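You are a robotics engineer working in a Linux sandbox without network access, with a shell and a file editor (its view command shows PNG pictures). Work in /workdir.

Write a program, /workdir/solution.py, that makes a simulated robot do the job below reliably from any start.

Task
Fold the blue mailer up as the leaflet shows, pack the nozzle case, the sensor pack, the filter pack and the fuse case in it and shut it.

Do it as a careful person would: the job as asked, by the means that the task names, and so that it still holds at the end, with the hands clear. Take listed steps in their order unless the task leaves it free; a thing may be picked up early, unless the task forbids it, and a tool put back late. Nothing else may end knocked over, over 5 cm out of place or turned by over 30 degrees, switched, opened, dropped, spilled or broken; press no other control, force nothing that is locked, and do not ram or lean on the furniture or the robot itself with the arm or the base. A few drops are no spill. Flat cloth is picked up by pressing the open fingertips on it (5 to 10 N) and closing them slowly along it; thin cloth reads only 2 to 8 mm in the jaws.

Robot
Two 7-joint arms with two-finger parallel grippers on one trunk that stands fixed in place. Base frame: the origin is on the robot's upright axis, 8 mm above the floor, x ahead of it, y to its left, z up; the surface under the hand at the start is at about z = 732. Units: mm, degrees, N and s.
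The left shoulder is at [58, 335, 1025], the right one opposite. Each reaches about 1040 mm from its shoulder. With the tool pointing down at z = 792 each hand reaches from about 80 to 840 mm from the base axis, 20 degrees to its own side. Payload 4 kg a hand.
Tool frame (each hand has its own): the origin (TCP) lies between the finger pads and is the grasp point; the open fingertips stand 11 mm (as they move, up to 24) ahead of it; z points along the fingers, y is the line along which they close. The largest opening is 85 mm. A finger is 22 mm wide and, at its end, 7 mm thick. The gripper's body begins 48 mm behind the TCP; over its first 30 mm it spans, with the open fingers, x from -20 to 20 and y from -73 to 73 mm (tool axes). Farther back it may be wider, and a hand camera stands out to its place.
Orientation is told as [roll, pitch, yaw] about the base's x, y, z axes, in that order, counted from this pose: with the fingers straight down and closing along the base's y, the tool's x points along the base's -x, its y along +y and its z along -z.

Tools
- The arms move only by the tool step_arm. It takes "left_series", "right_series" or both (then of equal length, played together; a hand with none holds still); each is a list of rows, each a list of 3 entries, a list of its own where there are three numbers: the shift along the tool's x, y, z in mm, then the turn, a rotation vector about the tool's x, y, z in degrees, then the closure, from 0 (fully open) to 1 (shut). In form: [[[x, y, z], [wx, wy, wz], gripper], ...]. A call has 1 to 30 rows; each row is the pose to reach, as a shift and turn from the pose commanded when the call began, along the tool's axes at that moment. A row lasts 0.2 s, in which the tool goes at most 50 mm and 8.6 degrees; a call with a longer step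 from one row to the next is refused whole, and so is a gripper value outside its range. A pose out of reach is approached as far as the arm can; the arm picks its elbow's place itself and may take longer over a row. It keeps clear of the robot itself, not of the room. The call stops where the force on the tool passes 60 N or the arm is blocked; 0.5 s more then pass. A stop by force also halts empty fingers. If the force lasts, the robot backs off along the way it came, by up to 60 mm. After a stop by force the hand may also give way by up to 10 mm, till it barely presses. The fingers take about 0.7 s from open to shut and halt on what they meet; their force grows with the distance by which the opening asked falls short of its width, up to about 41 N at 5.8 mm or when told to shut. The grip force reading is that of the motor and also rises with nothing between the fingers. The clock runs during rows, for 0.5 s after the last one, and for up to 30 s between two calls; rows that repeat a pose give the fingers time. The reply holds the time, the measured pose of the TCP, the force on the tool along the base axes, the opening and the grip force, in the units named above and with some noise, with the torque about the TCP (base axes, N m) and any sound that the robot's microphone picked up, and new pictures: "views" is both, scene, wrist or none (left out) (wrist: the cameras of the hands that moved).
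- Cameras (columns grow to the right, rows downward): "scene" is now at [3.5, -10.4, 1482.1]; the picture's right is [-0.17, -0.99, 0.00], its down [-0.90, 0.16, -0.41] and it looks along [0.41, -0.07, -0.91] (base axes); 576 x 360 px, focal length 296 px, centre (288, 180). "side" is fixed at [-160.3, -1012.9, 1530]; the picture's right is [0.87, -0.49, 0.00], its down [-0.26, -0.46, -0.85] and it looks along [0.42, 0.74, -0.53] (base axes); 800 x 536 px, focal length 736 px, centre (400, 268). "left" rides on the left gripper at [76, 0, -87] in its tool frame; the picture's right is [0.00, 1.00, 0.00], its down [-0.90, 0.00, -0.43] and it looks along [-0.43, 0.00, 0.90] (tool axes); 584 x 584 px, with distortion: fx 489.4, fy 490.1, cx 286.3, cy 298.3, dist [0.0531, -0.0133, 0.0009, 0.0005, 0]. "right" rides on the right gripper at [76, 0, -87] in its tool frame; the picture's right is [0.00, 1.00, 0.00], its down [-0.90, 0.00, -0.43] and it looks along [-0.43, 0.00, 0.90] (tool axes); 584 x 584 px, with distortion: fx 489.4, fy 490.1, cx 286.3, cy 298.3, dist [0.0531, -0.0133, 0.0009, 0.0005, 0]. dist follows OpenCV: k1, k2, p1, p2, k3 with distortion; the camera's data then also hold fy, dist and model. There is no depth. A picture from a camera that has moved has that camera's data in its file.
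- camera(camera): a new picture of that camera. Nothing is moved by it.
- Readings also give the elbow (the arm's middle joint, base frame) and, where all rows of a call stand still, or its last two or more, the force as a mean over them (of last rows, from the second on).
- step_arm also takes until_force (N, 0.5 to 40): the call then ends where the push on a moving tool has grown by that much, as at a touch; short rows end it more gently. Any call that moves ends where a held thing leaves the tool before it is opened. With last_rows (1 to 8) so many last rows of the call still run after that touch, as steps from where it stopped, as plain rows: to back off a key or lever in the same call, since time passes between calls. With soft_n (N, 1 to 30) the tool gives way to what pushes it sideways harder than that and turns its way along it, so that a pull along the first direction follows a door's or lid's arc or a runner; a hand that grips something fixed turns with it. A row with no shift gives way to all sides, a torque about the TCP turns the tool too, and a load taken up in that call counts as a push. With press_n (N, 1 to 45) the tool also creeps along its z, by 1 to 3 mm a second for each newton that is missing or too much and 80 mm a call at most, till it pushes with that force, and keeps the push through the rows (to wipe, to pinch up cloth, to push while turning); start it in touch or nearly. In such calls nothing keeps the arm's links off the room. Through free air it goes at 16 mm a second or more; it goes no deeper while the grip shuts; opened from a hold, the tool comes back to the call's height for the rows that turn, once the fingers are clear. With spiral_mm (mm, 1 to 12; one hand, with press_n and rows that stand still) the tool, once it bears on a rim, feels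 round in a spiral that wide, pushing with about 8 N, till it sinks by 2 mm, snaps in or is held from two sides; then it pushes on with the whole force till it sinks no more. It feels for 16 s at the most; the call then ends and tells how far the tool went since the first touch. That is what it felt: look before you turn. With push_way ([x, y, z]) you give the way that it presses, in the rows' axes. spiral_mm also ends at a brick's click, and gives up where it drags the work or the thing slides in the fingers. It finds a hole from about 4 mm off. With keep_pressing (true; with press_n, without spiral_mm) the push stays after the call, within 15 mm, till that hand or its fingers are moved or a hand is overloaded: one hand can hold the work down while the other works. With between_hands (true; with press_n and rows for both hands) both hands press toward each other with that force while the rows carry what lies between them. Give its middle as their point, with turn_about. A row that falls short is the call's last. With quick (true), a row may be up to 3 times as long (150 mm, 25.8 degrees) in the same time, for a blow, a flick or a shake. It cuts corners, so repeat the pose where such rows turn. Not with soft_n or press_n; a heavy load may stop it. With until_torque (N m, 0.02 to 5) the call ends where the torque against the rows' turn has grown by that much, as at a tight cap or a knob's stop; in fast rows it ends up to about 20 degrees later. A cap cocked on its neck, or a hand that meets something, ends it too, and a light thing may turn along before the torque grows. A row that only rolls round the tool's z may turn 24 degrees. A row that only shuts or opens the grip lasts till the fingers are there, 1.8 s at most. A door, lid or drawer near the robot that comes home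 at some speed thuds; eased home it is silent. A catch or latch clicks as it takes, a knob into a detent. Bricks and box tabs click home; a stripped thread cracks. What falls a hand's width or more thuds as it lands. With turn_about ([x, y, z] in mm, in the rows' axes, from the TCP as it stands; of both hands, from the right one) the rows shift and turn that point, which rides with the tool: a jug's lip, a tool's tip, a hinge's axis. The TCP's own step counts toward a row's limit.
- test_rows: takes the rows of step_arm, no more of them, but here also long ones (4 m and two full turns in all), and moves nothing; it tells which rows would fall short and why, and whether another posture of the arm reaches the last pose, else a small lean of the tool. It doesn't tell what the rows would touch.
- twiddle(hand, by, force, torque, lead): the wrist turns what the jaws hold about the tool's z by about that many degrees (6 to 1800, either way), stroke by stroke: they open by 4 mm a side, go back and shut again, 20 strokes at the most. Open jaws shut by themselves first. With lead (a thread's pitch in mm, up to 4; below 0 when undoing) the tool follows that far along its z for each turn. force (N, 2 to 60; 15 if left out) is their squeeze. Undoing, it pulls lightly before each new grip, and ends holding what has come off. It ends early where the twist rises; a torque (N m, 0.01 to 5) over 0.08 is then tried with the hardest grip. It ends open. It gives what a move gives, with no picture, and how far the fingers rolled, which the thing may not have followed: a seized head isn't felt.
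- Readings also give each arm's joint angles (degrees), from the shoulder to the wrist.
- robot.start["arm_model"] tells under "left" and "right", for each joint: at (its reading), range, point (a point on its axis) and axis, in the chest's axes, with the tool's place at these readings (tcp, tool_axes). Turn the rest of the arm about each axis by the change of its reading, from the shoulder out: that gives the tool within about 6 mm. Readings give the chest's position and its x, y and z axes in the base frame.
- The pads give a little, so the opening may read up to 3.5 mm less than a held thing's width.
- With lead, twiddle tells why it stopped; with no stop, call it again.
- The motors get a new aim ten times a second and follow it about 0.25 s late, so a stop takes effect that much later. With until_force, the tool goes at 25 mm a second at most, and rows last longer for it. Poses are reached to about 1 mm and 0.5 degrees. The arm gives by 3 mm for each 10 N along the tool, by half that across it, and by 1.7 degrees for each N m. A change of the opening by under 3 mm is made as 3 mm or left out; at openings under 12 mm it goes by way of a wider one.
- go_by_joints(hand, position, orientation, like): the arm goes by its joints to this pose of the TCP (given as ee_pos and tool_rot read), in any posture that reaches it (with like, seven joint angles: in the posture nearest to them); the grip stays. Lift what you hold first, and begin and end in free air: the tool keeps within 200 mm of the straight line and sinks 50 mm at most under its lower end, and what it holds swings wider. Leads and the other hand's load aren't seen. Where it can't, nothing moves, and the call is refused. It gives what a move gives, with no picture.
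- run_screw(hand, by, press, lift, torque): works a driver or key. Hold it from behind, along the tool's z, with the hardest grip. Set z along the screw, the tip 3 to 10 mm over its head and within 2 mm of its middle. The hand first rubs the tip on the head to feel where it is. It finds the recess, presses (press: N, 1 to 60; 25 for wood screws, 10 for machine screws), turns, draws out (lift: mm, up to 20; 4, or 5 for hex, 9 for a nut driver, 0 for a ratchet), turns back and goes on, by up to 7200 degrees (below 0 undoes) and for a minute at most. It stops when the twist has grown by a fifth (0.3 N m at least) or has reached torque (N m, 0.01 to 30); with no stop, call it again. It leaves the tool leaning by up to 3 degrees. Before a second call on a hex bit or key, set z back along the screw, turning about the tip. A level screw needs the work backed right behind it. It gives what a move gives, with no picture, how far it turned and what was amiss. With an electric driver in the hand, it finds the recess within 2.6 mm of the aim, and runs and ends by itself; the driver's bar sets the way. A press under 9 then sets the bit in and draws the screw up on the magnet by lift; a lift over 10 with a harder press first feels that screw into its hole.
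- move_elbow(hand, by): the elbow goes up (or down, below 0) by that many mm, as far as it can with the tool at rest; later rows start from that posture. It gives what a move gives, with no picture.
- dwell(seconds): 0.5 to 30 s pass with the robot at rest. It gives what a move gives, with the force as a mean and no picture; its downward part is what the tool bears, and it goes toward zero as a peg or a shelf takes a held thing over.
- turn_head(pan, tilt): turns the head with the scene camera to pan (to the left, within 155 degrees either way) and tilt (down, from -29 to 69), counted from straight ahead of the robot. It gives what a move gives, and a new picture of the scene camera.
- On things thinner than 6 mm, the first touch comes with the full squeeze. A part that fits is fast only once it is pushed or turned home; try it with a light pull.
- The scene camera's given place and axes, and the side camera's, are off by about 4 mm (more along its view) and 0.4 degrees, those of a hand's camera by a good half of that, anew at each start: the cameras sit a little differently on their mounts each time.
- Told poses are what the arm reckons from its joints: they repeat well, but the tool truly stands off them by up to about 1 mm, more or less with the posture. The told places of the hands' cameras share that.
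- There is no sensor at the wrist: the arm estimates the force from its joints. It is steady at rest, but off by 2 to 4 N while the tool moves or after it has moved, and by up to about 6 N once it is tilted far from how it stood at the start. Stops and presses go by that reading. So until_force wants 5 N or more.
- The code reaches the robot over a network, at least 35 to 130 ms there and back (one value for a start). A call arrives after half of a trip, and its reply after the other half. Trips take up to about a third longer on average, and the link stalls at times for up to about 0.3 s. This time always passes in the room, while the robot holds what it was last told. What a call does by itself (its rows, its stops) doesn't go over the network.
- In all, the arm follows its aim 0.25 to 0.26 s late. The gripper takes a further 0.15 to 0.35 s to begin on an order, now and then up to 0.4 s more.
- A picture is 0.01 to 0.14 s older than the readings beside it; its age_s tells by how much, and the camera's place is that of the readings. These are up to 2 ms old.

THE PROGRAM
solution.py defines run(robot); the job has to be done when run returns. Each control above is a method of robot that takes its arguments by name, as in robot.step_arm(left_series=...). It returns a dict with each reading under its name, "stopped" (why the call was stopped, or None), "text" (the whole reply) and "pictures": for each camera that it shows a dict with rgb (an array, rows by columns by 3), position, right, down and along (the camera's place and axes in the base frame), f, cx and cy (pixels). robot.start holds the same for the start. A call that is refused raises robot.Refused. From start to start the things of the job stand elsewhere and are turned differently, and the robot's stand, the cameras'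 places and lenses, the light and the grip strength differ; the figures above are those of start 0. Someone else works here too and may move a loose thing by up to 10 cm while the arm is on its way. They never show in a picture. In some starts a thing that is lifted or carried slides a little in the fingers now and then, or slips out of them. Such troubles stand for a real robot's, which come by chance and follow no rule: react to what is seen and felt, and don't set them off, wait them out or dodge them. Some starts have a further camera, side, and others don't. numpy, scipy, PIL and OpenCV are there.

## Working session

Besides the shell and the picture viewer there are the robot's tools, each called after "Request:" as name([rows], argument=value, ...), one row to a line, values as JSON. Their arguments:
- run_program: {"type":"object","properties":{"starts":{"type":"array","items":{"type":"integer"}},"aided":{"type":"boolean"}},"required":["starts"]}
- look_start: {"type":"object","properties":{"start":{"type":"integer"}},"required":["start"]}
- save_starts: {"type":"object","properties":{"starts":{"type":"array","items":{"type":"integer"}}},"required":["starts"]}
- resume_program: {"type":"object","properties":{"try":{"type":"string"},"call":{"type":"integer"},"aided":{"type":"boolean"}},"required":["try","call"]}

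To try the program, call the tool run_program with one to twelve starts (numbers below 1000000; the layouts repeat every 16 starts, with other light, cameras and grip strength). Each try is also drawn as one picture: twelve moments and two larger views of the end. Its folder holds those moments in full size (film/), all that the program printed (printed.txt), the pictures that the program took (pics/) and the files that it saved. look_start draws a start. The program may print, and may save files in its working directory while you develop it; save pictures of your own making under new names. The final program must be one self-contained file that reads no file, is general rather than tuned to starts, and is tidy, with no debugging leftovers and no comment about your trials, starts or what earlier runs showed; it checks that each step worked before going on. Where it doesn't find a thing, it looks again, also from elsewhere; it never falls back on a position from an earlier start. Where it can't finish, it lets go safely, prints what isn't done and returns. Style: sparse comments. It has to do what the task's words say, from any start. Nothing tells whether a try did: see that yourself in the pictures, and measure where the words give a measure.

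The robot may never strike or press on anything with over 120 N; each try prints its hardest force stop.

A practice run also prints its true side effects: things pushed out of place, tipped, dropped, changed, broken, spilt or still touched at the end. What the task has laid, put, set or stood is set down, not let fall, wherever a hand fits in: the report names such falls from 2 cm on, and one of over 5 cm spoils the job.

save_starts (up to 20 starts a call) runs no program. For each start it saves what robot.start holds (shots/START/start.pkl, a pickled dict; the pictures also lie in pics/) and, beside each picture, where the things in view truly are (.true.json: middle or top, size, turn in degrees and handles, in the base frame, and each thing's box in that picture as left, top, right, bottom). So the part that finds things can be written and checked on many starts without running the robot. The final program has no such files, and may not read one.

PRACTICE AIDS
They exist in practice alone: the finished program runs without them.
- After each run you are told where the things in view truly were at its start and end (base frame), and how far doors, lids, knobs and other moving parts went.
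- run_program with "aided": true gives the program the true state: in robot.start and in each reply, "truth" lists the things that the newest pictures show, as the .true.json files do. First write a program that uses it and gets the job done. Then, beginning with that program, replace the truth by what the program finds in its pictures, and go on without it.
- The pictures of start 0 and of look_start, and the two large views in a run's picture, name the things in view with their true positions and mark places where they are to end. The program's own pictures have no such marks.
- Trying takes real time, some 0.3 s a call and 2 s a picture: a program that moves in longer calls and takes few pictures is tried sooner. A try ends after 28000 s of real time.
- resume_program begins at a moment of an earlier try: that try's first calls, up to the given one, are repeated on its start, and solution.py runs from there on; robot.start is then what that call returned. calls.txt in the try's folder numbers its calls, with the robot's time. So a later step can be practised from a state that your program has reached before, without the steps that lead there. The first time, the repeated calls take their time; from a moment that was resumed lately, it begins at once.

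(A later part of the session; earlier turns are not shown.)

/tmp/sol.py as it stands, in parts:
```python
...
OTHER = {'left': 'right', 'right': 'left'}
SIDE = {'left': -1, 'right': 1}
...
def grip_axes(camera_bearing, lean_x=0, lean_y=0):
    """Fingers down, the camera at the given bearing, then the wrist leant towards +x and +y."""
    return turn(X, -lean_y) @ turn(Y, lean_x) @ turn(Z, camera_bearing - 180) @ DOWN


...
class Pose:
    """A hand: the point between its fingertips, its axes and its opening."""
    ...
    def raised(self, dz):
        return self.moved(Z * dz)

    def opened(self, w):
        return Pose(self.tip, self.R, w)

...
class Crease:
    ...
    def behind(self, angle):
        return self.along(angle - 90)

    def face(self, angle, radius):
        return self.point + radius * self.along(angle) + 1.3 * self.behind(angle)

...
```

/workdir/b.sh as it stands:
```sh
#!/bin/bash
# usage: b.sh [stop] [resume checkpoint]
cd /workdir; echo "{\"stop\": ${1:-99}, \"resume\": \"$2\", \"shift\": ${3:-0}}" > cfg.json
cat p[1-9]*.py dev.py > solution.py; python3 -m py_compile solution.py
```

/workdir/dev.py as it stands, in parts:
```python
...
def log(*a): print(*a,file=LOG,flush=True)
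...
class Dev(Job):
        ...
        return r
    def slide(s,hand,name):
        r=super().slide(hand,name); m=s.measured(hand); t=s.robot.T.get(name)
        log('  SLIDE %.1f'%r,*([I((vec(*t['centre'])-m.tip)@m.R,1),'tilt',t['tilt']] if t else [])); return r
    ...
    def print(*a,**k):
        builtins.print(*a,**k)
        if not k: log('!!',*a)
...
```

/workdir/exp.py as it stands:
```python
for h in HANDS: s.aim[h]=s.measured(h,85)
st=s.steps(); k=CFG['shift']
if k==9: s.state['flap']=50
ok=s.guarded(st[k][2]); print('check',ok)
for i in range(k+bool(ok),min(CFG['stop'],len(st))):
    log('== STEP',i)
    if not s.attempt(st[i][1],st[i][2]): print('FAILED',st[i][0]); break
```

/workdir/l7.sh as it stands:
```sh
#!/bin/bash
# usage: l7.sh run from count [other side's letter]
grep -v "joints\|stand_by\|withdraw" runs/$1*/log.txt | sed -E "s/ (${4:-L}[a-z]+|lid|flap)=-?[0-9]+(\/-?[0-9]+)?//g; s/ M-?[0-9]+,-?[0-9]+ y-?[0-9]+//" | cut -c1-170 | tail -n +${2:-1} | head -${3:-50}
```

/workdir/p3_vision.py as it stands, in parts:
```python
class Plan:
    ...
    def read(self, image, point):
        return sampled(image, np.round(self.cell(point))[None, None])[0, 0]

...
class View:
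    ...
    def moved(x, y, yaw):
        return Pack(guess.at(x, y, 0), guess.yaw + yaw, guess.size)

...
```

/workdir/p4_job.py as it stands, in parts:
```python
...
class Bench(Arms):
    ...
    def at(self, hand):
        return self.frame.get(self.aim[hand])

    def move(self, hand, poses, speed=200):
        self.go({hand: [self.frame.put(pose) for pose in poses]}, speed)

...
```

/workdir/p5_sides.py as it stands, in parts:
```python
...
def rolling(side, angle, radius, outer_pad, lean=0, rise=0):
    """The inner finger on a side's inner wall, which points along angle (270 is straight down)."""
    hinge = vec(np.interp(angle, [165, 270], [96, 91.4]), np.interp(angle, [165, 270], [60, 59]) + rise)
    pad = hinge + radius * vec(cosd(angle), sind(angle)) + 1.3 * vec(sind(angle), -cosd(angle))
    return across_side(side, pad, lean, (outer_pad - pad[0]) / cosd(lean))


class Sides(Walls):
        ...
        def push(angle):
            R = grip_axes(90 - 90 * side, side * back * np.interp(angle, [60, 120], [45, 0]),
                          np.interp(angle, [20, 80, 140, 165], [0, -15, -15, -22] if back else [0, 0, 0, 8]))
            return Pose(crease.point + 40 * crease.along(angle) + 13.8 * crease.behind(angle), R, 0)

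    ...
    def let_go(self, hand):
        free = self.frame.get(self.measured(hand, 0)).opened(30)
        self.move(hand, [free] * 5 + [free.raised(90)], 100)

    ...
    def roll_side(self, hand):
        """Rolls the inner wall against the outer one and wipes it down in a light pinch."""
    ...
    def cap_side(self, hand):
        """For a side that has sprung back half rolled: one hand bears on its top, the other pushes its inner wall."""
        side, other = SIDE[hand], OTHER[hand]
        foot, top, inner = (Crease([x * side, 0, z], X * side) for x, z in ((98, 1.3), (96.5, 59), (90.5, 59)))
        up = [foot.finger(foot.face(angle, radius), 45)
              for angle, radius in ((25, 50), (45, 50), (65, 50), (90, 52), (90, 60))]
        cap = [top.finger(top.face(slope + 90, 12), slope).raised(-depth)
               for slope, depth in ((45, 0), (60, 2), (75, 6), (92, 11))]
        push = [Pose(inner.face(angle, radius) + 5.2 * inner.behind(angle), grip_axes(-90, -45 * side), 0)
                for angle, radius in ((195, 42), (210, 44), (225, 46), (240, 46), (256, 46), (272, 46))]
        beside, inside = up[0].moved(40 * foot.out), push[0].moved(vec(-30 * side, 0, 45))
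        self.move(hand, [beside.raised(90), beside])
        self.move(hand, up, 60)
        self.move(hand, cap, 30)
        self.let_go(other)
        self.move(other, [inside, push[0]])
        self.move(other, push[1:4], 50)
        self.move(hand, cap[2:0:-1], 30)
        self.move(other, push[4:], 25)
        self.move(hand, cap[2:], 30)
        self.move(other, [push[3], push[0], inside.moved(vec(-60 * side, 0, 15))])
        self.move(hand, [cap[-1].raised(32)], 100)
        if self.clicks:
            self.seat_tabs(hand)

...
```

```bash
cd /workdir && python3 - <<'E'
s=open('p5_sides.py').read()
s=s.replace('''        push = [Pose(inner.face(angle, radius) + 5.2 * inner.behind(angle), grip_axes(-90, -45 * side), 0)
                for angle, radius in ((195, 42), (210, 44), (225, 46), (240, 46), (256, 46), (272, 46))]
''','''        push = [Pose(inner.face(angle, radius) + 5.2 * inner.behind(angle), grip_axes(-90, -45 * side), 0)
                for angle, radius in ((195, 42), (210, 44), (225, 46), (240, 46), (257, 46), (274, 46))]
''')
s=s.replace('''        self.move(hand, cap[2:], 30)
''','''        self.move(hand, cap[2:], 30)
        for further in (5, 10):
            if not self.clicks:
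                self.move(other, [push[-1].moved(further * foot.out)] * 2, 15)
''')
open('p5_sides.py','w').write(s)
L=[l.split() for l in open('runs/131_start294/calls.txt')]
print(L[0],L[-1])
for i in range(2,len(L)):
    if [l[3] for l in L[i-2:i+1]]==['camera']*3 and int(L[i][0])>340: print(L[i][0],L[i][1],end=' | ')
E
./b.sh 7 runs/124_start294/cp6.pkl 6
```

```text
['1', '7.1', 's', 'go_by_joints'] ['517', '877.6', 's', 'camera']
343 559.7 | 347 560.7 | 355 573.0 | 384 625.5 | 392 637.6 | 408 670.4 | 416 682.5 | 435 725.6 | 443 737.7 | 459 768.5 | 467 780.5 | 486 823.1 | 494 835.4 | 517 877.6 | 
```

Request:
resume_program(try="131_start294", call=384, aided=true)

```text
start 294: the program ran to its end; ended at 680 s after 34 calls; force stops 0; side effects: none; picture: runs/132_start294/film.png
truly, at the start (base frame, mm): blue mailer middle [467.0, -77.0, 749.0], turned -80.0 degrees; nozzle case middle [408.0, 214.0, 755.0], turned 73.0 degrees; blue mailer inside top [471.0, -76.0, 750.0], turned -80.0 degrees; sensor pack middle [508.0, 181.0, 756.0], turned 95.0 degrees; filter pack middle [337.0, -460.0, 755.0], turned -88.0 degrees; fuse case middle [543.0, -375.0, 755.0], turned -143.0 degrees; blue mailer left back ear middle [529.0, 56.0, 749.0], turned to 0.0 degrees (shut 90.0, open 0.0); blue mailer left lid wing middle [615.0, 59.0, 749.0], turned to 0.0 degrees (shut 90.0, open 0.0); blue mailer left wall top middle [440.0, 80.0, 749.0], turned to 0.0 degrees (shut 90.0, open 0.0); blue mailer left inner wall middle [434.0, 111.0, 749.0], turned to 0.0 degrees (shut 90.0, open 0.0); blue mailer left outer wall middle [445.0, 48.0, 749.0], turned to -0.0 degrees (shut 90.0, open 0.0); blue mailer right inner wall middle [501.0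, -264.0, 749.0], turned to 0.0 degrees (shut 90.0, open 0.0); blue mailer right wall top middle [495.0, -233.0, 749.0], turned to 0.0 degrees (shut 90.0, open 0.0); blue mailer right outer wall middle [490.0, -202.0, 749.0], turned to -0.0 degrees (shut 90.0, open 0.0); blue mailer right front ear middle [406.0, -209.0, 749.0], turned to -0.0 degrees (shut 90.0, open 0.0); blue mailer back wall middle [551.0, -62.0, 749.0], turned to -0.0 degrees (shut 90.0, open 0.0)
truly, at the end (base frame, mm): blue mailer middle [453.0, -1.0, 749.0], turned -88.0 degrees; nozzle case middle [400.0, 308.0, 755.0], turned 75.0 degrees; blue mailer inside top [457.0, -1.0, 750.0], turned -88.0 degrees; sensor pack middle [519.0, 319.0, 756.0], turned 94.0 degrees; filter pack middle [337.0, -460.0, 755.0], turned -88.0 degrees; fuse case middle [543.0, -375.0, 755.0], turned -143.0 degrees; blue mailer left lid wing middle [538.0, 109.0, 853.0], turned to 0.1 degrees (shut 90.0, open 0.0); blue mailer right lid wing middle [544.0, -106.0, 853.0], turned to 0.1 degrees (shut 90.0, open 0.0); blue mailer left wall top middle [451.0, 94.0, 806.0], turned to 91.3 degrees (shut 90.0, open 0.0); blue mailer right wall top middle [456.0, -96.0, 806.0], turned to 87.0 degrees (shut 90.0, open 0.0); blue mailer left outer wall middle [451.0, 98.0, 778.0], turned to 89.5 degrees (shut 90.0, open 0.0); blue mailer right outer wall middle [456.0, -99.0, 778.0], turned to 89.5 degrees (shut 90.0, open 0.0); blue mailer left inner wall middle [451.0, 91.0, 778.0], turned to 88.0 degrees (shut 90.0, open 0.0); blue mailer right inner wall middle [456.0, -92.0, 778.0], turned to 92.3 degrees (shut 90.0, open 0.0); blue mailer tuck flap middle [583.0, 3.0, 919.0], turned to 1.0 degrees (shut 90.0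, open 0.0); blue mailer left front ear middle [419.0, 93.0, 776.0], turned to 89.5 degrees (shut 90.0, open 0.0)
truly, parts that move: blue mailer left back ear turns from 90 (shut) to 0 (open) degrees: 0 at the start, 0 to 89.8 on the way, 89.5 at the end; blue mailer left lid wing turns from 90 (shut) to 0 (open) degrees: 0 at the start, 0 to 0.1 on the way, 0.1 at the end; blue mailer left wall top turns from 90 (shut) to 0 (open) degrees: 0 at the start, 0 to 93.5 on the way, 91.3 at the end; blue mailer left inner wall turns from 90 (shut) to 0 (open) degrees: 0 at the start, 0 to 88.9 on the way, 88 at the end; blue mailer left outer wall turns from 90 (shut) to 0 (open) degrees: -0 at the start, -0 to 90.3 on the way, 89.5 at the end; blue mailer right inner wall turns from 90 (shut) to 0 (open) degrees: 0 at the start, 0 to 139.8 on the way, 92.3 at the end; blue mailer right wall top turns from 90 (shut) to 0 (open) degrees: 0 at the start, -0.7 to 88.4 on the way, 87 at the end; blue mailer right outer wall turns from 90 (shut) to 0 (open) degrees: -0 at the start, -0 to 90.6 on the way, 89.5 at the end
check False
```

```bash
cd /workdir && ./l7.sh 132 8 40 | sed -E 's/ (back|front|Rbe|Rfe)=[0-9\/]+//g'
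```

```text
301 t641 cap_side:11 |r 190.8,-0.9,12.6 w0.0 F-1,-0,-1 Ri=81 Ro=51 Rt=31
302 t645 cap_side:12 |r 107.9,0.7,53.7 w0.0 F-0,-0,1 Ri=81 Ro=89 Rt=31
303 t647 cap_side:13 |r 97.4,2.5,59.0 w0.0 F8,-3,21 Ri=80 Ro=91 Rt=84
304 t650 let_go:2 |l -95.1,-0.0,93.8 w30.1 F-2,-0,-1 Ri=78 Ro=91 Rt=85
305 t652 cap_side:15 |l 47.7,0.2,53.9 w0.0 F-0,1,-2 Ri=77 Ro=90 Rt=86
306 t654 cap_side:16 |l 61.9,-0.2,21.4 w0.0 F-0,0,0 Ri=76 Ro=91 Rt=86
307 t656 cap_side:17 |r 95.7,1.8,59.1 w0.0 F-3,0,2 Ri=86 Ro=87 Rt=64
308 t658 cap_side:18 |l 85.1,1.2,12.2 w0.0 F-5,-2,0 Ri=113 Ro=90 Rt=67
    >> 309 heard: click, click
309 t659 cap_side:19 |r 97.0,2.2,58.8 w0.0 F5,-5,23 Ri=94 Ro=90 Rt=87
310 t661 cap_side:23 |l -42.1,-0.3,114.2 w0.0 F-2,-0,-2 Ri=92 Ro=90 Rt=88
311 t663 cap_side:24 |r 95.1,0.4,80.8 w0.0 F-1,1,0 Ri=92 Ro=90 Rt=87
312 t666 seat_tabs:2 |r 92.6,-0.1,78.9 w0.0 F-1,-0,0 Ri=92 Ro=90 Rt=87
313 t666 press:2 |r 92.7,-0.0,65.3 w0.0 F-1,0,0 Ri=92 Ro=90 Rt=87
314 t668 press:6 |r 91.9,0.5,58.9 w0.0 F1,-4,18 Ri=92 Ro=90 Rt=87
315 t668 press:6 |r 91.9,0.5,58.7 w0.0 F2,-6,26 Ri=92 Ro=90 Rt=88
316 t671 wait |l -41.7,-0.3,114.4 w0.0 F-2,-0,-2 |r 91.9,0.5,58.7 w0.0 F2,-6,26 Ri=92 Ro=90 Rt=88
317 t672 seat_tabs:5 |r 92.9,-0.1,120.7 w0.0 F-1,0,-0 Ri=92 Rt=87
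  LOOK 322 453.3,-0.5,747.8 -88.1 err 0.5,-0.3,-0.2 0.1 mis 0.001,0.002,0.004 Ro=90/90 Rt=90/87 Ri=90/92 0.3s
```

```bash
cd /workdir && for f in runs/07[34]*/log.txt; do echo -n "$(echo $f | sed 's/.*start//; s/\/.*//'):$(awk '/CHECKPOINT 5/{f=1} f&&/LOOK/{print $3; exit}' $f | cut -d, -f1) "; done; echo; python3 - <<'E'
s=open('dev.py').read()
if 'SPOIL' not in s:
    s=s.replace('''    def slide(s,hand,name):''','''    def roll_side(s,hand):
        if not os.path.exists('/workdir/SPOIL'): return super().roll_side(hand)
        side=SIDE[hand]; mode=int(s.robot.start['left_ee_pos'][0]*10+(side>0))%3; log('SPOIL',hand,mode)
        if mode>0: s.move(hand, [rolling(side, 195, 42, 104, 8), rolling(side, 210, 44, 101, 4)], 50)
        if mode>1: s.move(hand, [rolling(side, *stop) for stop in ((225, 46, 102), (240, 48, 104, -5), (250, 49, 106, -9),(258, 49, 105.5, -9, 2))], 25)
        p=s.at(hand); s.move(hand,[p.opened(60)]*3+[p.opened(60).raised(90)],100); s.let_go(OTHER[hand])
    def slide(s,hand,name):''')
    open('dev.py','w').write(s)
E
touch SPOIL; rm -f exp.py; ./b.sh
```

```text
0:446.2 1:441.9 10:445.8 11:445.7 14:472.1 2:447.2 4:444.6 5:445.8 6:446.7 7:446.2 8:446.6 9:476.9 1:441.2 12:445.5 13:444.7 14:462.8 15:459.2 3:447.7 4:445.8 9:464.6 
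```

Request:
run_program(starts=[294,1,5,9,12,14], aided=true)

```text
start 294: the program ran to its end; ended at 857 s after 506 calls; force stops 0; side effects: none; picture: runs/133_start294/film.png
truly, at the start (base frame, mm): blue mailer middle [467.0, -77.0, 749.0], turned -80.0 degrees; nozzle case middle [408.0, 214.0, 755.0], turned 73.0 degrees; blue mailer inside top [471.0, -76.0, 750.0], turned -80.0 degrees; sensor pack middle [508.0, 181.0, 756.0], turned 95.0 degrees; filter pack middle [337.0, -460.0, 755.0], turned -88.0 degrees; fuse case middle [543.0, -375.0, 755.0], turned -143.0 degrees; blue mailer left back ear middle [529.0, 56.0, 749.0], turned to 0.0 degrees (shut 90.0, open 0.0); blue mailer left lid wing middle [615.0, 59.0, 749.0], turned to 0.0 degrees (shut 90.0, open 0.0); blue mailer left wall top middle [440.0, 80.0, 749.0], turned to 0.0 degrees (shut 90.0, open 0.0); blue mailer left inner wall middle [434.0, 111.0, 749.0], turned to 0.0 degrees (shut 90.0, open 0.0); blue mailer left outer wall middle [445.0, 48.0, 749.0], turned to -0.0 degrees (shut 90.0, open 0.0); blue mailer right inner wall middle [501.0, -264.0, 749.0], turned to 0.0 degrees (shut 90.0, open 0.0); blue mailer right wall top middle [495.0, -233.0, 749.0], turned to 0.0 degrees (shut 90.0, open 0.0); blue mailer right outer wall middle [490.0, -202.0, 749.0], turned to -0.0 degrees (shut 90.0, open 0.0); blue mailer right front ear middle [406.0, -209.0, 749.0], turned to -0.0 degrees (shut 90.0, open 0.0); blue mailer back wall middle [551.0, -62.0, 749.0], turned to -0.0 degrees (shut 90.0, open 0.0)
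truly, at the end (base frame, mm): blue mailer middle [448.0, 18.0, 749.0], turned -88.0 degrees; nozzle case middle [401.0, 341.0, 755.0], turned 75.0 degrees; blue mailer inside top [452.0, 18.0, 750.0], turned -88.0 degrees; sensor pack middle [528.0, 344.0, 756.0], turned 95.0 degrees; filter pack middle [337.0, -460.0, 755.0], turned -88.0 degrees; fuse case middle [543.0, -375.0, 755.0], turned -143.0 degrees; blue mailer left lid wing middle [542.0, 130.0, 849.0], turned to 0.1 degrees (shut 90.0, open 0.0); blue mailer left inner wall middle [444.0, 124.0, 812.0], turned to 44.0 degrees (shut 90.0, open 0.0); blue mailer right lid wing middle [550.0, -86.0, 849.0], turned to 0.1 degrees (shut 90.0, open 0.0); blue mailer left wall top middle [443.0, 150.0, 797.0], turned to 58.1 degrees (shut 90.0, open 0.0); blue mailer left front ear middle [410.0, 112.0, 778.0], turned to 89.6 degrees (shut 90.0, open 0.0); blue mailer left outer wall middle [444.0, 134.0, 772.0], turned to 52.2 degrees (shut 90.0, open 0.0); blue mailer left back ear middle [480.0, 115.0, 779.0], turned to 88.6 degrees (shut 90.0, open 0.0); blue mailer right front ear middle [417.0, -77.0, 778.0], turned to 91.3 degrees (shut 90.0, open 0.0); blue mailer right back ear middle [486.0, -75.0, 779.0], turned to 91.5 degrees (shut 90.0, open 0.0); blue mailer tuck flap middle [595.0, 24.0, 911.0], turned to 1.0 degrees (shut 90.0, open 0.0)
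truly, parts that move: blue mailer left back ear turns from 90 (shut) to 0 (open) degrees: 0 at the start, -56.8 to 158.2 on the way, 88.6 at the end; blue mailer left lid wing turns from 90 (shut) to 0 (open) degrees: 0 at the start, 0 to 0.1 on the way, 0.1 at the end; blue mailer left wall top turns from 90 (shut) to 0 (open) degrees: 0 at the start, -0.4 to 98.9 on the way, 58.1 at the end; blue mailer left inner wall turns from 90 (shut) to 0 (open) degrees: 0 at the start, -0.3 to 76.8 on the way, 44 at the end; blue mailer left outer wall turns from 90 (shut) to 0 (open) degrees: -0 at the start, -0 to 90.6 on the way, 52.2 at the end; blue mailer right inner wall turns from 90 (shut) to 0 (open) degrees: 0 at the start, 0 to 0 on the way, -0 at the end; blue mailer right wall top turns from 90 (shut) to 0 (open) degrees: 0 at the start, 0 to 0 on the way, 0 at the end; blue mailer right outer wall turns from 90 (shut) to 0 (open) degrees: -0 at the start, -0 to 0.4 on the way, 0.1 at the end
FAILED lock the left side
tries 0:1@33 1:2@157 2:1@181 3:1@212 4:1@234 5:8@507

start 1: the program ran to its end; ended at 631 s after 372 calls; force stops 0; side effects: none; picture: runs/133_start1/film.png
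truly, at the start (base frame, mm): blue mailer middle [376.0, -106.0, 743.0], turned -56.0 degrees; nozzle case middle [346.0, 289.0, 749.0], turned -134.0 degrees; blue mailer inside top [380.0, -104.0, 744.0], turned -56.0 degrees; sensor pack middle [596.0, 182.0, 750.0], turned -180.0 degrees; filter pack middle [285.0, -460.0, 749.0], turned 57.0 degrees; fuse case middle [288.0, -335.0, 749.0], turned 86.0 degrees; blue mailer right inner wall middle [483.0, -264.0, 743.0], turned to 0.0 degrees (shut 90.0, open 0.0); blue mailer tuck flap middle [582.0, 33.0, 743.0], turned to -0.0 degrees (shut 90.0, open 0.0); blue mailer right wall top middle [465.0, -238.0, 743.0], turned to 0.0 degrees (shut 90.0, open 0.0); blue mailer left lid wing middle [457.0, 78.0, 743.0], turned to 0.0 degrees (shut 90.0, open 0.0); blue mailer lid middle [516.0, -12.0, 743.0], turned to -0.0 degrees (shut 90.0, open 0.0); blue mailer right outer wall middle [447.0, -211.0, 743.0], turned to -0.0 degrees (shut 90.0, open 0.0); blue mailer right front ear middle [374.0, -252.0, 743.0], turned to -0.0 degrees (shut 90.0, open 0.0); blue mailer left back ear middle [379.0, 40.0, 743.0], turned to 0.0 degrees (shut 90.0, open 0.0); blue mailer right back ear middle [513.0, -158.0, 743.0], turned to 0.0 degrees (shut 90.0, open 0.0); blue mailer back wall middle [447.0, -58.0, 743.0], turned to -0.0 degrees (shut 90.0, open 0.0)
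truly, at the end (base frame, mm): blue mailer middle [444.0, 12.0, 743.0], turned -92.0 degrees; nozzle case middle [346.0, 289.0, 749.0], turned -134.0 degrees; blue mailer inside top [448.0, 12.0, 744.0], turned -92.0 degrees; sensor pack middle [635.0, 276.0, 750.0], turned 180.0 degrees; filter pack middle [285.0, -460.0, 749.0], turned 57.0 degrees; fuse case middle [288.0, -335.0, 749.0], turned 86.0 degrees; blue mailer left inner wall middle [448.0, 140.0, 822.0], turned to 3.9 degrees (shut 90.0, open 0.0); blue mailer right lid wing middle [538.0, -99.0, 843.0], turned to 0.1 degrees (shut 90.0, open 0.0); blue mailer left lid wing middle [546.0, 116.0, 843.0], turned to 0.0 degrees (shut 90.0, open 0.0); blue mailer left wall top middle [448.0, 145.0, 791.0], turned to 44.9 degrees (shut 90.0, open 0.0); blue mailer left front ear middle [413.0, 108.0, 772.0], turned to 90.2 degrees (shut 90.0, open 0.0); blue mailer left outer wall middle [448.0, 128.0, 765.0], turned to 51.3 degrees (shut 90.0, open 0.0); blue mailer right front ear middle [406.0, -81.0, 772.0], turned to 91.1 degrees (shut 90.0, open 0.0); blue mailer right back ear middle [475.0, -83.0, 772.0], turned to 92.4 degrees (shut 90.0, open 0.0); blue mailer left back ear middle [482.0, 105.0, 772.0], turned to 91.3 degrees (shut 90.0, open 0.0); blue mailer tuck flap middle [592.0, 7.0, 903.0], turned to 1.0 degrees (shut 90.0, open 0.0)
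truly, parts that move: blue mailer right inner wall turns from 90 (shut) to 0 (open) degrees: 0 at the start, 0 to 0 on the way, -0 at the end; blue mailer tuck flap turns from 90 (shut) to 0 (open) degrees: -0 at the start, -0 to 6.3 on the way, 1 at the end; blue mailer right wall top turns from 90 (shut) to 0 (open) degrees: 0 at the start, 0 to 0 on the way, 0 at the end; blue mailer left lid wing turns from 90 (shut) to 0 (open) degrees: 0 at the start, 0 to 0.1 on the way, 0 at the end; blue mailer lid turns from 90 (shut) to 0 (open) degrees: -0 at the start, -68.7 to 22.6 on the way, -33.6 at the end; blue mailer right outer wall turns from 90 (shut) to 0 (open) degrees: -0 at the start, -0 to 0.6 on the way, -0 at the end; blue mailer right front ear turns from 90 (shut) to 0 (open) degrees: -0 at the start, -23.6 to 161.6 on the way, 91.1 at the end; blue mailer left back ear turns from 90 (shut) to 0 (open) degrees: 0 at the start, -63.7 to 158.9 on the way, 91.3 at the end
FAILED lock the left side
tries 0:1@33 1:1@97 2:1@121 3:1@152 4:1@174 5:8@373

start 5: the program ran to its end; ended at 792 s after 449 calls; force stops 0; side effects: none; picture: runs/133_start5/film.png
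truly, at the start (base frame, mm): blue mailer middle [493.0, -25.0, 734.0], turned -164.0 degrees; nozzle case middle [458.0, 253.0, 741.0], turned -128.0 degrees; blue mailer inside top [494.0, -29.0, 736.0], turned -164.0 degrees; sensor pack middle [649.0, 223.0, 741.0], turned -52.0 degrees; filter pack middle [301.0, -286.0, 741.0], turned 159.0 degrees; fuse case middle [507.0, -384.0, 741.0], turned -22.0 degrees; blue mailer right lid wing middle [434.0, -217.0, 734.0], turned to 0.0 degrees (shut 90.0, open 0.0); blue mailer lid middle [538.0, -187.0, 734.0], turned to -0.0 degrees (shut 90.0, open 0.0); blue mailer tuck flap middle [560.0, -264.0, 734.0], turned to -0.0 degrees (shut 90.0, open 0.0); blue mailer back wall middle [516.0, -107.0, 734.0], turned to -0.0 degrees (shut 90.0, open 0.0); blue mailer right back ear middle [400.0, -138.0, 734.0], turned to 0.0 degrees (shut 90.0, open 0.0); blue mailer left lid wing middle [642.0, -159.0, 734.0], turned to 0.0 degrees (shut 90.0, open 0.0); blue mailer front wall middle [470.0, 57.0, 734.0], turned to 0.0 degrees (shut 90.0, open 0.0); blue mailer right front ear middle [355.0, 23.0, 734.0], turned to -0.0 degrees (shut 90.0, open 0.0); blue mailer right outer wall middle [370.0, -59.0, 734.0], turned to -0.0 degrees (shut 90.0, open 0.0); blue mailer left back ear middle [631.0, -73.0, 734.0], turned to 0.0 degrees (shut 90.0, open 0.0)
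truly, at the end (base frame, mm): blue mailer middle [448.0, 5.0, 734.0], turned -89.0 degrees; nozzle case middle [459.0, 381.0, 741.0], turned -105.0 degrees; blue mailer inside top [452.0, 5.0, 736.0], turned -89.0 degrees; sensor pack middle [675.0, 249.0, 741.0], turned -53.0 degrees; filter pack middle [360.0, -367.0, 741.0], turned 158.0 degrees; fuse case middle [507.0, -384.0, 741.0], turned -22.0 degrees; blue mailer left lid wing middle [544.0, 115.0, 835.0], turned to 0.1 degrees (shut 90.0, open 0.0); blue mailer right lid wing middle [548.0, -101.0, 835.0], turned to 0.1 degrees (shut 90.0, open 0.0); blue mailer left inner wall middle [446.0, 109.0, 792.0], turned to 60.8 degrees (shut 90.0, open 0.0); blue mailer left wall top middle [445.0, 137.0, 783.0], turned to 53.9 degrees (shut 90.0, open 0.0); blue mailer left front ear middle [411.0, 100.0, 764.0], turned to 88.7 degrees (shut 90.0, open 0.0); blue mailer right front ear middle [415.0, -90.0, 764.0], turned to 91.2 degrees (shut 90.0, open 0.0); blue mailer left outer wall middle [446.0, 121.0, 757.0], turned to 52.3 degrees (shut 90.0, open 0.0); blue mailer left back ear middle [481.0, 102.0, 764.0], turned to 86.4 degrees (shut 90.0, open 0.0); blue mailer right back ear middle [485.0, -90.0, 764.0], turned to 89.0 degrees (shut 90.0, open 0.0); blue mailer tuck flap middle [594.0, 8.0, 897.0], turned to 1.0 degrees (shut 90.0, open 0.0)
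truly, parts that move: blue mailer right lid wing turns from 90 (shut) to 0 (open) degrees: 0 at the start, 0 to 0.1 on the way, 0.1 at the end; blue mailer lid turns from 90 (shut) to 0 (open) degrees: -0 at the start, -63.7 to 23.2 on the way, -30.5 at the end; blue mailer tuck flap turns from 90 (shut) to 0 (open) degrees: -0 at the start, -0 to 6.4 on the way, 1 at the end; blue mailer back wall turns from 90 (shut) to 0 (open) degrees: -0 at the start, -0 to 153.5 on the way, 82.7 at the end; blue mailer right back ear turns from 90 (shut) to 0 (open) degrees: 0 at the start, -53.1 to 156.2 on the way, 89 at the end; blue mailer left lid wing turns from 90 (shut) to 0 (open) degrees: 0 at the start, 0 to 0.1 on the way, 0.1 at the end; blue mailer front wall turns from 90 (shut) to 0 (open) degrees: 0 at the start, 0 to 142.6 on the way, 83.2 at the end; blue mailer right front ear turns from 90 (shut) to 0 (open) degrees: -0 at the start, -17.3 to 161.8 on the way, 91.2 at the end
FAILED lock the left side
tries 0:1@33 1:1@111 2:1@135 3:1@181 4:1@203 5:8@450

start 9: the program ran to its end; ended at 770 s after 414 calls; force stops 0; side effects: none; picture: runs/133_start9/film.png
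truly, at the start (base frame, mm): blue mailer middle [543.0, 7.0, 732.0], turned -54.0 degrees; nozzle case middle [592.0, 297.0, 739.0], turned 178.0 degrees; blue mailer inside top [546.0, 10.0, 734.0], turned -54.0 degrees; sensor pack middle [718.0, 265.0, 739.0], turned 85.0 degrees; filter pack middle [754.0, -191.0, 739.0], turned 102.0 degrees; fuse case middle [621.0, -326.0, 739.0], turned -72.0 degrees; blue mailer left inner wall middle [431.0, 161.0, 732.0], turned to 0.0 degrees (shut 90.0, open 0.0); blue mailer left back ear middle [540.0, 154.0, 732.0], turned to 0.0 degrees (shut 90.0, open 0.0); blue mailer left wall top middle [449.0, 136.0, 732.0], turned to 0.0 degrees (shut 90.0, open 0.0); blue mailer left outer wall middle [468.0, 110.0, 732.0], turned to -0.0 degrees (shut 90.0, open 0.0); blue mailer left lid wing middle [616.0, 194.0, 732.0], turned to 0.0 degrees (shut 90.0, open 0.0); blue mailer right front ear middle [546.0, -139.0, 732.0], turned to -0.0 degrees (shut 90.0, open 0.0); blue mailer front wall middle [475.0, -43.0, 732.0], turned to 0.0 degrees (shut 90.0, open 0.0); blue mailer left front ear middle [405.0, 55.0, 732.0], turned to -0.0 degrees (shut 90.0, open 0.0); blue mailer right outer wall middle [618.0, -95.0, 732.0], turned to -0.0 degrees (shut 90.0, open 0.0); blue mailer right wall top middle [637.0, -121.0, 732.0], turned to 0.0 degrees (shut 90.0, open 0.0)
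truly, at the end (base frame, mm): blue mailer middle [469.0, 36.0, 732.0], turned -85.0 degrees; nozzle case middle [592.0, 297.0, 739.0], turned 178.0 degrees; blue mailer inside top [473.0, 36.0, 734.0], turned -85.0 degrees; sensor pack middle [697.0, 341.0, 739.0], turned 85.0 degrees; filter pack middle [754.0, -191.0, 739.0], turned 102.0 degrees; fuse case middle [621.0, -326.0, 739.0], turned -72.0 degrees; blue mailer left lid wing middle [558.0, 152.0, 833.0], turned to 0.1 degrees (shut 90.0, open 0.0); blue mailer left inner wall middle [460.0, 142.0, 797.0], turned to 43.7 degrees (shut 90.0, open 0.0); blue mailer right lid wing middle [577.0, -63.0, 833.0], turned to 0.1 degrees (shut 90.0, open 0.0); blue mailer left wall top middle [458.0, 167.0, 781.0], turned to 55.7 degrees (shut 90.0, open 0.0); blue mailer right front ear middle [443.0, -62.0, 762.0], turned to 90.0 degrees (shut 90.0, open 0.0); blue mailer left outer wall middle [459.0, 151.0, 755.0], turned to 52.3 degrees (shut 90.0, open 0.0); blue mailer left back ear middle [497.0, 134.0, 763.0], turned to 89.8 degrees (shut 90.0, open 0.0); blue mailer left front ear middle [427.0, 127.0, 762.0], turned to 92.0 degrees (shut 90.0, open 0.0); blue mailer right back ear middle [512.0, -55.0, 763.0], turned to 91.2 degrees (shut 90.0, open 0.0); blue mailer tuck flap middle [615.0, 48.0, 896.0], turned to 1.0 degrees (shut 90.0, open 0.0)
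truly, parts that move: blue mailer left inner wall turns from 90 (shut) to 0 (open) degrees: 0 at the start, 0 to 78.1 on the way, 43.7 at the end; blue mailer left back ear turns from 90 (shut) to 0 (open) degrees: 0 at the start, -38.4 to 158.7 on the way, 89.8 at the end; blue mailer left wall top turns from 90 (shut) to 0 (open) degrees: 0 at the start, 0 to 98.8 on the way, 55.7 at the end; blue mailer left outer wall turns from 90 (shut) to 0 (open) degrees: -0 at the start, -0 to 90.7 on the way, 52.3 at the end; blue mailer left lid wing turns from 90 (shut) to 0 (open) degrees: 0 at the start, 0 to 0.1 on the way, 0.1 at the end; blue mailer right front ear turns from 90 (shut) to 0 (open) degrees: -0 at the start, -22.6 to 162.6 on the way, 90 at the end; blue mailer front wall turns from 90 (shut) to 0 (open) degrees: 0 at the start, 0 to 144.5 on the way, 84.4 at the end; blue mailer left front ear turns from 90 (shut) to 0 (open) degrees: -0 at the start, -22.6 to 159.1 on the way, 92 at the end
FAILED lock the left side
tries 0:1@35 1:1@111 2:1@135 3:1@166 4:1@188 5:8@415

start 12: the program ran to its end; ended at 749 s after 423 calls; force stops 0; side effects: none; picture: runs/133_start12/film.png
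truly, at the start (base frame, mm): blue mailer middle [523.0, 98.0, 734.0], turned 107.0 degrees; nozzle case middle [352.0, 352.0, 741.0], turned 169.0 degrees; blue mailer inside top [520.0, 96.0, 736.0], turned 107.0 degrees; sensor pack middle [491.0, 456.0, 741.0], turned 135.0 degrees; filter pack middle [368.0, -182.0, 741.0], turned -10.0 degrees; fuse case middle [450.0, -196.0, 741.0], turned -168.0 degrees; blue mailer right inner wall middle [469.0, 280.0, 734.0], turned to 0.0 degrees (shut 90.0, open 0.0); blue mailer right wall top middle [478.0, 250.0, 734.0], turned to 0.0 degrees (shut 90.0, open 0.0); blue mailer right front ear middle [569.0, 236.0, 734.0], turned to -0.0 degrees (shut 90.0, open 0.0); blue mailer right outer wall middle [487.0, 219.0, 734.0], turned to -0.0 degrees (shut 90.0, open 0.0); blue mailer left lid wing middle [392.0, -54.0, 734.0], turned to 0.0 degrees (shut 90.0, open 0.0); blue mailer lid middle [362.0, 49.0, 734.0], turned to -0.0 degrees (shut 90.0, open 0.0); blue mailer left back ear middle [477.0, -41.0, 734.0], turned to 0.0 degrees (shut 90.0, open 0.0); blue mailer tuck flap middle [286.0, 27.0, 734.0], turned to -0.0 degrees (shut 90.0, open 0.0); blue mailer right back ear middle [409.0, 188.0, 734.0], turned to 0.0 degrees (shut 90.0, open 0.0); blue mailer back wall middle [442.0, 73.0, 734.0], turned to -0.0 degrees (shut 90.0, open 0.0)
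truly, at the end (base frame, mm): blue mailer middle [446.0, 29.0, 734.0], turned -89.0 degrees; nozzle case middle [352.0, 352.0, 741.0], turned 169.0 degrees; blue mailer inside top [450.0, 29.0, 736.0], turned -89.0 degrees; sensor pack middle [491.0, 456.0, 741.0], turned 135.0 degrees; filter pack middle [523.0, -319.0, 741.0], turned -10.0 degrees; fuse case middle [419.0, -317.0, 741.0], turned -167.0 degrees; blue mailer left lid wing middle [540.0, 139.0, 834.0], turned to 0.1 degrees (shut 90.0, open 0.0); blue mailer left inner wall middle [443.0, 135.0, 799.0], turned to 41.2 degrees (shut 90.0, open 0.0); blue mailer right lid wing middle [546.0, -76.0, 834.0], turned to 0.1 degrees (shut 90.0, open 0.0); blue mailer left wall top middle [442.0, 161.0, 782.0], turned to 58.0 degrees (shut 90.0, open 0.0); blue mailer right front ear middle [413.0, -66.0, 764.0], turned to 91.2 degrees (shut 90.0, open 0.0); blue mailer left outer wall middle [443.0, 145.0, 757.0], turned to 52.2 degrees (shut 90.0, open 0.0); blue mailer left front ear middle [409.0, 123.0, 764.0], turned to 90.0 degrees (shut 90.0, open 0.0); blue mailer left back ear middle [478.0, 125.0, 764.0], turned to 90.0 degrees (shut 90.0, open 0.0); blue mailer right back ear middle [482.0, -64.0, 764.0], turned to 91.3 degrees (shut 90.0, open 0.0); blue mailer tuck flap middle [592.0, 33.0, 896.0], turned to 1.0 degrees (shut 90.0, open 0.0)
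truly, parts that move: blue mailer right inner wall turns from 90 (shut) to 0 (open) degrees: 0 at the start, 0 to 0 on the way, 0 at the end; blue mailer right wall top turns from 90 (shut) to 0 (open) degrees: 0 at the start, 0 to 0 on the way, -0 at the end; blue mailer right front ear turns from 90 (shut) to 0 (open) degrees: -0 at the start, -21.1 to 160.5 on the way, 91.2 at the end; blue mailer right outer wall turns from 90 (shut) to 0 (open) degrees: -0 at the start, -0 to 0.4 on the way, 0 at the end; blue mailer left lid wing turns from 90 (shut) to 0 (open) degrees: 0 at the start, 0 to 0.1 on the way, 0.1 at the end; blue mailer lid turns from 90 (shut) to 0 (open) degrees: -0 at the start, -68.5 to 25.4 on the way, -33 at the end; blue mailer left back ear turns from 90 (shut) to 0 (open) degrees: 0 at the start, -69.1 to 160.2 on the way, 90 at the end; blue mailer tuck flap turns from 90 (shut) to 0 (open) degrees: -0 at the start, -0 to 6.5 on the way, 1 at the end
FAILED lock the left side
tries 0:1@34 1:1@121 2:1@145 3:1@176 4:1@197 5:8@424

start 14: the program ran to its end; ended at 754 s after 433 calls; force stops 0; side effects: none; picture: runs/133_start14/film.png
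truly, at the start (base frame, mm): blue mailer middle [544.0, 34.0, 748.0], turned -101.0 degrees; nozzle case middle [778.0, 274.0, 754.0], turned -15.0 degrees; blue mailer inside top [548.0, 34.0, 749.0], turned -101.0 degrees; sensor pack middle [649.0, 326.0, 755.0], turned -52.0 degrees; filter pack middle [415.0, -312.0, 754.0], turned 150.0 degrees; fuse case middle [515.0, -245.0, 754.0], turned -119.0 degrees; blue mailer right inner wall middle [509.0, -152.0, 748.0], turned to 0.0 degrees (shut 90.0, open 0.0); blue mailer right wall top middle [514.0, -122.0, 748.0], turned to 0.0 degrees (shut 90.0, open 0.0); blue mailer right outer wall middle [520.0, -90.0, 748.0], turned to -0.0 degrees (shut 90.0, open 0.0); blue mailer right back ear middle [604.0, -99.0, 748.0], turned to 0.0 degrees (shut 90.0, open 0.0); blue mailer left front ear middle [485.0, 168.0, 748.0], turned to -0.0 degrees (shut 90.0, open 0.0); blue mailer right front ear middle [440.0, -68.0, 748.0], turned to -0.0 degrees (shut 90.0, open 0.0); blue mailer left wall top middle [574.0, 190.0, 748.0], turned to 0.0 degrees (shut 90.0, open 0.0); blue mailer left inner wall middle [580.0, 221.0, 748.0], turned to 0.0 degrees (shut 90.0, open 0.0); blue mailer left outer wall middle [568.0, 159.0, 748.0], turned to -0.0 degrees (shut 90.0, open 0.0); blue mailer right lid wing middle [690.0, -103.0, 748.0], turned to 0.0 degrees (shut 90.0, open 0.0)
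truly, at the end (base frame, mm): blue mailer middle [463.0, 11.0, 748.0], turned -89.0 degrees; nozzle case middle [778.0, 274.0, 754.0], turned -15.0 degrees; blue mailer inside top [467.0, 11.0, 749.0], turned -89.0 degrees; sensor pack middle [649.0, 326.0, 755.0], turned -52.0 degrees; filter pack middle [415.0, -312.0, 754.0], turned 150.0 degrees; fuse case middle [523.0, -323.0, 754.0], turned -119.0 degrees; blue mailer left inner wall middle [463.0, 117.0, 812.0], turned to 43.7 degrees (shut 90.0, open 0.0); blue mailer left lid wing middle [561.0, 119.0, 849.0], turned to 0.1 degrees (shut 90.0, open 0.0); blue mailer right lid wing middle [563.0, -96.0, 849.0], turned to 0.0 degrees (shut 90.0, open 0.0); blue mailer left wall top middle [462.0, 143.0, 796.0], turned to 56.6 degrees (shut 90.0, open 0.0); blue mailer left front ear middle [428.0, 106.0, 778.0], turned to 88.0 degrees (shut 90.0, open 0.0); blue mailer left outer wall middle [462.0, 127.0, 771.0], turned to 52.2 degrees (shut 90.0, open 0.0); blue mailer right front ear middle [429.0, -84.0, 778.0], turned to 91.2 degrees (shut 90.0, open 0.0); blue mailer left back ear middle [498.0, 107.0, 778.0], turned to 88.0 degrees (shut 90.0, open 0.0); blue mailer right back ear middle [500.0, -83.0, 778.0], turned to 91.2 degrees (shut 90.0, open 0.0); blue mailer tuck flap middle [610.0, 12.0, 911.0], turned to 1.0 degrees (shut 90.0, open 0.0)
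truly, parts that move: blue mailer right inner wall turns from 90 (shut) to 0 (open) degrees: 0 at the start, 0 to 0 on the way, 0 at the end; blue mailer right wall top turns from 90 (shut) to 0 (open) degrees: 0 at the start, 0 to 0 on the way, -0 at the end; blue mailer right outer wall turns from 90 (shut) to 0 (open) degrees: -0 at the start, -0 to 0.2 on the way, 0 at the end; blue mailer right back ear turns from 90 (shut) to 0 (open) degrees: 0 at the start, -45.8 to 159.3 on the way, 91.2 at the end; blue mailer left front ear turns from 90 (shut) to 0 (open) degrees: -0 at the start, -14.7 to 158.5 on the way, 88 at the end; blue mailer right front ear turns from 90 (shut) to 0 (open) degrees: -0 at the start, -14.7 to 161.7 on the way, 91.2 at the end; blue mailer left wall top turns from 90 (shut) to 0 (open) degrees: 0 at the start, 0 to 99.1 on the way, 56.6 at the end; blue mailer left inner wall turns from 90 (shut) to 0 (open) degrees: 0 at the start, 0 to 75.8 on the way, 43.7 at the end
FAILED lock the left side
tries 0:1@33 1:1@124 2:1@148 3:1@179 4:1@201 5:8@434
```

```bash
cd /workdir; for n in 14 5; do echo == $n; awk '/SPOIL/{f=1} f' runs/133_start$n/log.txt | grep -v "joints\|stand_by\|withdraw\|approach\|hold_ears" | sed -E 's/ (R[a-z]+|lid|flap)=[-0-9\/]+//g; s/ mis [0-9.,]+//' | cut -c1-150 | sed -n 5,21p; done; grep -h "LOOK" -B1 runs/133*/log.txt | grep -A1 "pry_side" | grep LOOK | sed -E 's/ (R[a-z]+|lid|flap|L[fb]e|back|front)=[-0-9\/]+//g'
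```

```text
== 14
228 t355 let_go:2 |r 91.2,1.4,92.8 w30.1 F-2,-1,-0 M-3,2 y-0 Lbe=89 Lfe=88 Li=32 Lo=52 Lt=53
  LOOK 233 464.5,3.0,747.2 -89.6 err 1.0,0.5,-0.6 -0.4 front=86/88 back=82/90 Lo=50/52 Lt=88/53 Li=-2/32 Lfe=89/88 Lbe=89/89 0.5s
  SEE 233 s fil 413,-312 e-2,0 fus 522,-324 e-1,-1
  LOOK 241 463.9,2.9,747.2 -89.3 err 0.9,1.1,-0.6 -0.7 front=93/90 back=88/88 Lo=50/52 Lt=88/53 Li=-2/32 Lfe=89/88 Lbe=89/89 0.2s
242 t383 cap_side:11 |l -192.2,0.2,13.4 w0.0 F1,1,2 M1,1 y-1 back=88 front=90 Li=32 Lo=52 Lt=53
243 t386 cap_side:12 |l -107.3,0.0,54.5 w0.0 F-1,0,2 M1,1 y-1 Lbe=89 Lfe=89 Li=32 Lo=85 Lt=53
244 t388 cap_side:13 |l -96.1,1.6,59.0 w0.0 F-6,-4,17 M1,1 y-1 Lbe=90 Lfe=90 Li=32 Lo=90 Lt=94
245 t392 let_go:2 |r 94.5,1.0,91.9 w30.1 F-1,0,2 M1,1 y-1 Lbe=91 Lfe=91 Li=32 Lo=90 Lt=95
246 t394 cap_side:15 |r -47.8,0.0,54.0 w0.0 F-4,-3,0 M1,1 y-1 back=88 front=88 Lbe=91 Lfe=91 Li=32 Lo=90 Lt=95
247 t396 cap_side:16 |r -61.6,-0.4,22.4 w0.0 F-1,-2,0 M1,1 y-1 back=88 front=88 Lbe=91 Lfe=91 Li=43 Lo=90 Lt=99
248 t398 cap_side:17 |l -96.4,1.8,59.5 w0.0 F2,0,2 M1,1 y-1 back=85 front=85 Lbe=89 Lfe=89 Li=47 Lo=88 Lt=95
249 t400 cap_side:18 |r -81.6,1.7,16.2 w0.0 F9,-3,9 M-6,3 y0 back=85 front=85 Lbe=89 Lfe=89 Li=67 Lo=89 Lt=95
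250 t401 cap_side:19 |l -99.0,2.6,58.9 w0.0 F-6,-3,19 M-6,3 y0 back=85 front=85 Lbe=89 Lfe=89 Li=67 Lo=89 Lt=94
251 t402 cap_side:22 |r -82.8,1.8,16.0 w0.0 F16,-4,12 M-7,3 y0 back=85 front=85 Lbe=89 Lfe=89 Li=68 Lo=89 Lt=94
252 t404 cap_side:22 |r -89.1,2.9,16.1 w0.0 F14,-3,9 M-13,4 y0 back=85 front=85 Lbe=89 Lfe=89 Li=68 Lo=89 Lt=94
253 t406 cap_side:23 |r 42.4,0.2,115.2 w0.0 F-3,-2,-1 M-11,4 y0 back=85 Lbe=90 Lfe=92 Li=37 Lo=90 Lt=92
254 t407 cap_side:24 |l -95.4,-0.2,80.9 w0.0 F2,-1,-2 M-9,1 y0 Lbe=90 Lfe=90 Li=38 Lo=54 Lt=59
== 5
  LOOK 234 444.9,-0.0,733.7 -90.1 err -0.0,0.1,-1.1 0.1 front=86/90 back=82/88 Lo=52/50 Lt=1/50 Li=61/6 Lfe=90/90 Lbe=92/92 0.3s
  SEE 234 s fil 359,-367 e-1,-0 noz 457,322 e-2,1 fus 506,-384 e-1,-0
  LOOK 242 444.9,-0.1,733.7 -89.9 err -1.1,0.1,-1.1 -0.1 front=93/90 back=88/89 Lo=52/50 Lt=1/50 Li=61/6 Lfe=90/90 Lbe=92/92 0.2s
243 t392 cap_side:11 |l -192.0,-0.6,13.5 w0.0 F2,-2,-2 M-1,1 y-0 back=89 front=90 Li=6 Lo=50 Lt=50
244 t395 cap_side:12 |l -107.6,-0.2,53.5 w0.0 F-1,-2,-3 M-1,1 y-0 Lbe=92 Lfe=90 Li=6 Lo=88 Lt=50
245 t397 cap_side:13 |l -96.3,0.4,59.2 w0.0 F-5,-4,20 M-1,1 y-0 Lbe=92 Lfe=91 Li=6 Lo=90 Lt=94
246 t400 let_go:2 |r 93.4,-0.6,92.1 w30.0 F-0,-0,-2 M1,2 y-0 Lbe=94 Lfe=93 Li=6 Lo=91 Lt=94
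247 t403 cap_side:15 |r -47.8,0.1,54.1 w0.0 F-1,-1,-0 M1,2 y-0 back=88 front=88 Lbe=94 Lfe=93 Li=6 Lo=91 Lt=95
248 t405 cap_side:16 |r -60.6,0.5,23.0 w0.0 F2,0,3 M1,2 y-0 back=88 front=88 Lbe=93 Lfe=93 Li=41 Lo=90 Lt=98
249 t406 cap_side:17 |l -95.4,0.1,59.6 w0.0 F1,-1,2 M1,1 y-0 back=88 front=88 Lbe=92 Lfe=92 Li=41 Lo=90 Lt=98
250 t408 cap_side:18 |r -81.5,1.5,17.3 w0.0 F15,-2,12 M-6,3 y-0 back=88 front=87 Lbe=90 Lfe=90 Li=61 Lo=90 Lt=98
251 t410 cap_side:19 |l -99.0,1.2,58.5 w0.0 F-9,-3,23 M-8,3 y-0 back=88 front=87 Lbe=90 Lfe=90 Li=61 Lo=90 Lt=98
252 t411 cap_side:22 |r -83.2,1.7,17.2 w0.0 F21,-2,13 M-8,3 y-0 back=88 front=87 Lbe=90 Lfe=90 Li=61 Lo=90 Lt=98
    ~~ 253 blue mailer 448,8,734 -> 441,85,734 tilt 0
253 t412 cap_side:22 |r -96.6,0.4,11.8 w0.0 F2,-2,-2 M-85,-4 y-4 back=83 front=83 Lbe=89 Lfe=89 Li=32 Lo=52 Lt=58
254 t414 cap_side:23 |r 42.2,0.1,114.4 w0.0 F-1,-1,-1 M-76,-4 y-3 back=80 front=83 Lbe=89 Lfe=89 Li=32 Lo=52 Lt=58
255 t416 cap_side:24 |l -95.9,0.2,80.8 w0.0 F0,-0,-1 M-76,-4 y-3 back=80 front=83 Lbe=89 Lfe=89 Li=32 Lt=58
  LOOK 190 435.7,-4.0,741.1 -90.6 err -3.0,0.3,0.5 -0.4 mis 0.001,0.012,0.018 Lt=12/13 Li=0/2 0.4s
  LOOK 213 441.8,2.2,732.7 -90.6 err 0.2,0.2,-0.1 -0.4 mis 0.001,16.200,0.021 Lo=0/4 Lt=52/33 Li=0/8 0.3s
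  LOOK 217 462.6,-1.0,747.2 -89.5 err -2.0,0.4,-0.6 -0.5 mis 0.001,0.004,0.018 Lt=12/12 Li=0/2 0.3s
  LOOK 250 445.2,-0.4,747.7 -89.6 err -0.4,0.8,-0.1 -0.4 mis 0.001,0.003,0.024 0.2s
  LOOK 258 444.8,0.1,747.7 -89.2 err 0.1,0.2,-0.1 -0.8 mis 0.004,1.000,0.024 Lo=0/6 Lt=54/33 Li=0/6 0.2s
  LOOK 219 444.1,1.8,733.7 -89.6 err 0.8,0.9,-1.1 -0.4 mis 0.001,10.616,0.016 Lo=0/6 Lt=54/31 Li=0/8 0.3s
  LOOK 204 465.7,-2.7,730.9 -89.4 err -3.7,0.3,-0.3 -0.6 mis 0.001,0.006,0.016 Lt=19/18 Li=0/2 0.4s
```

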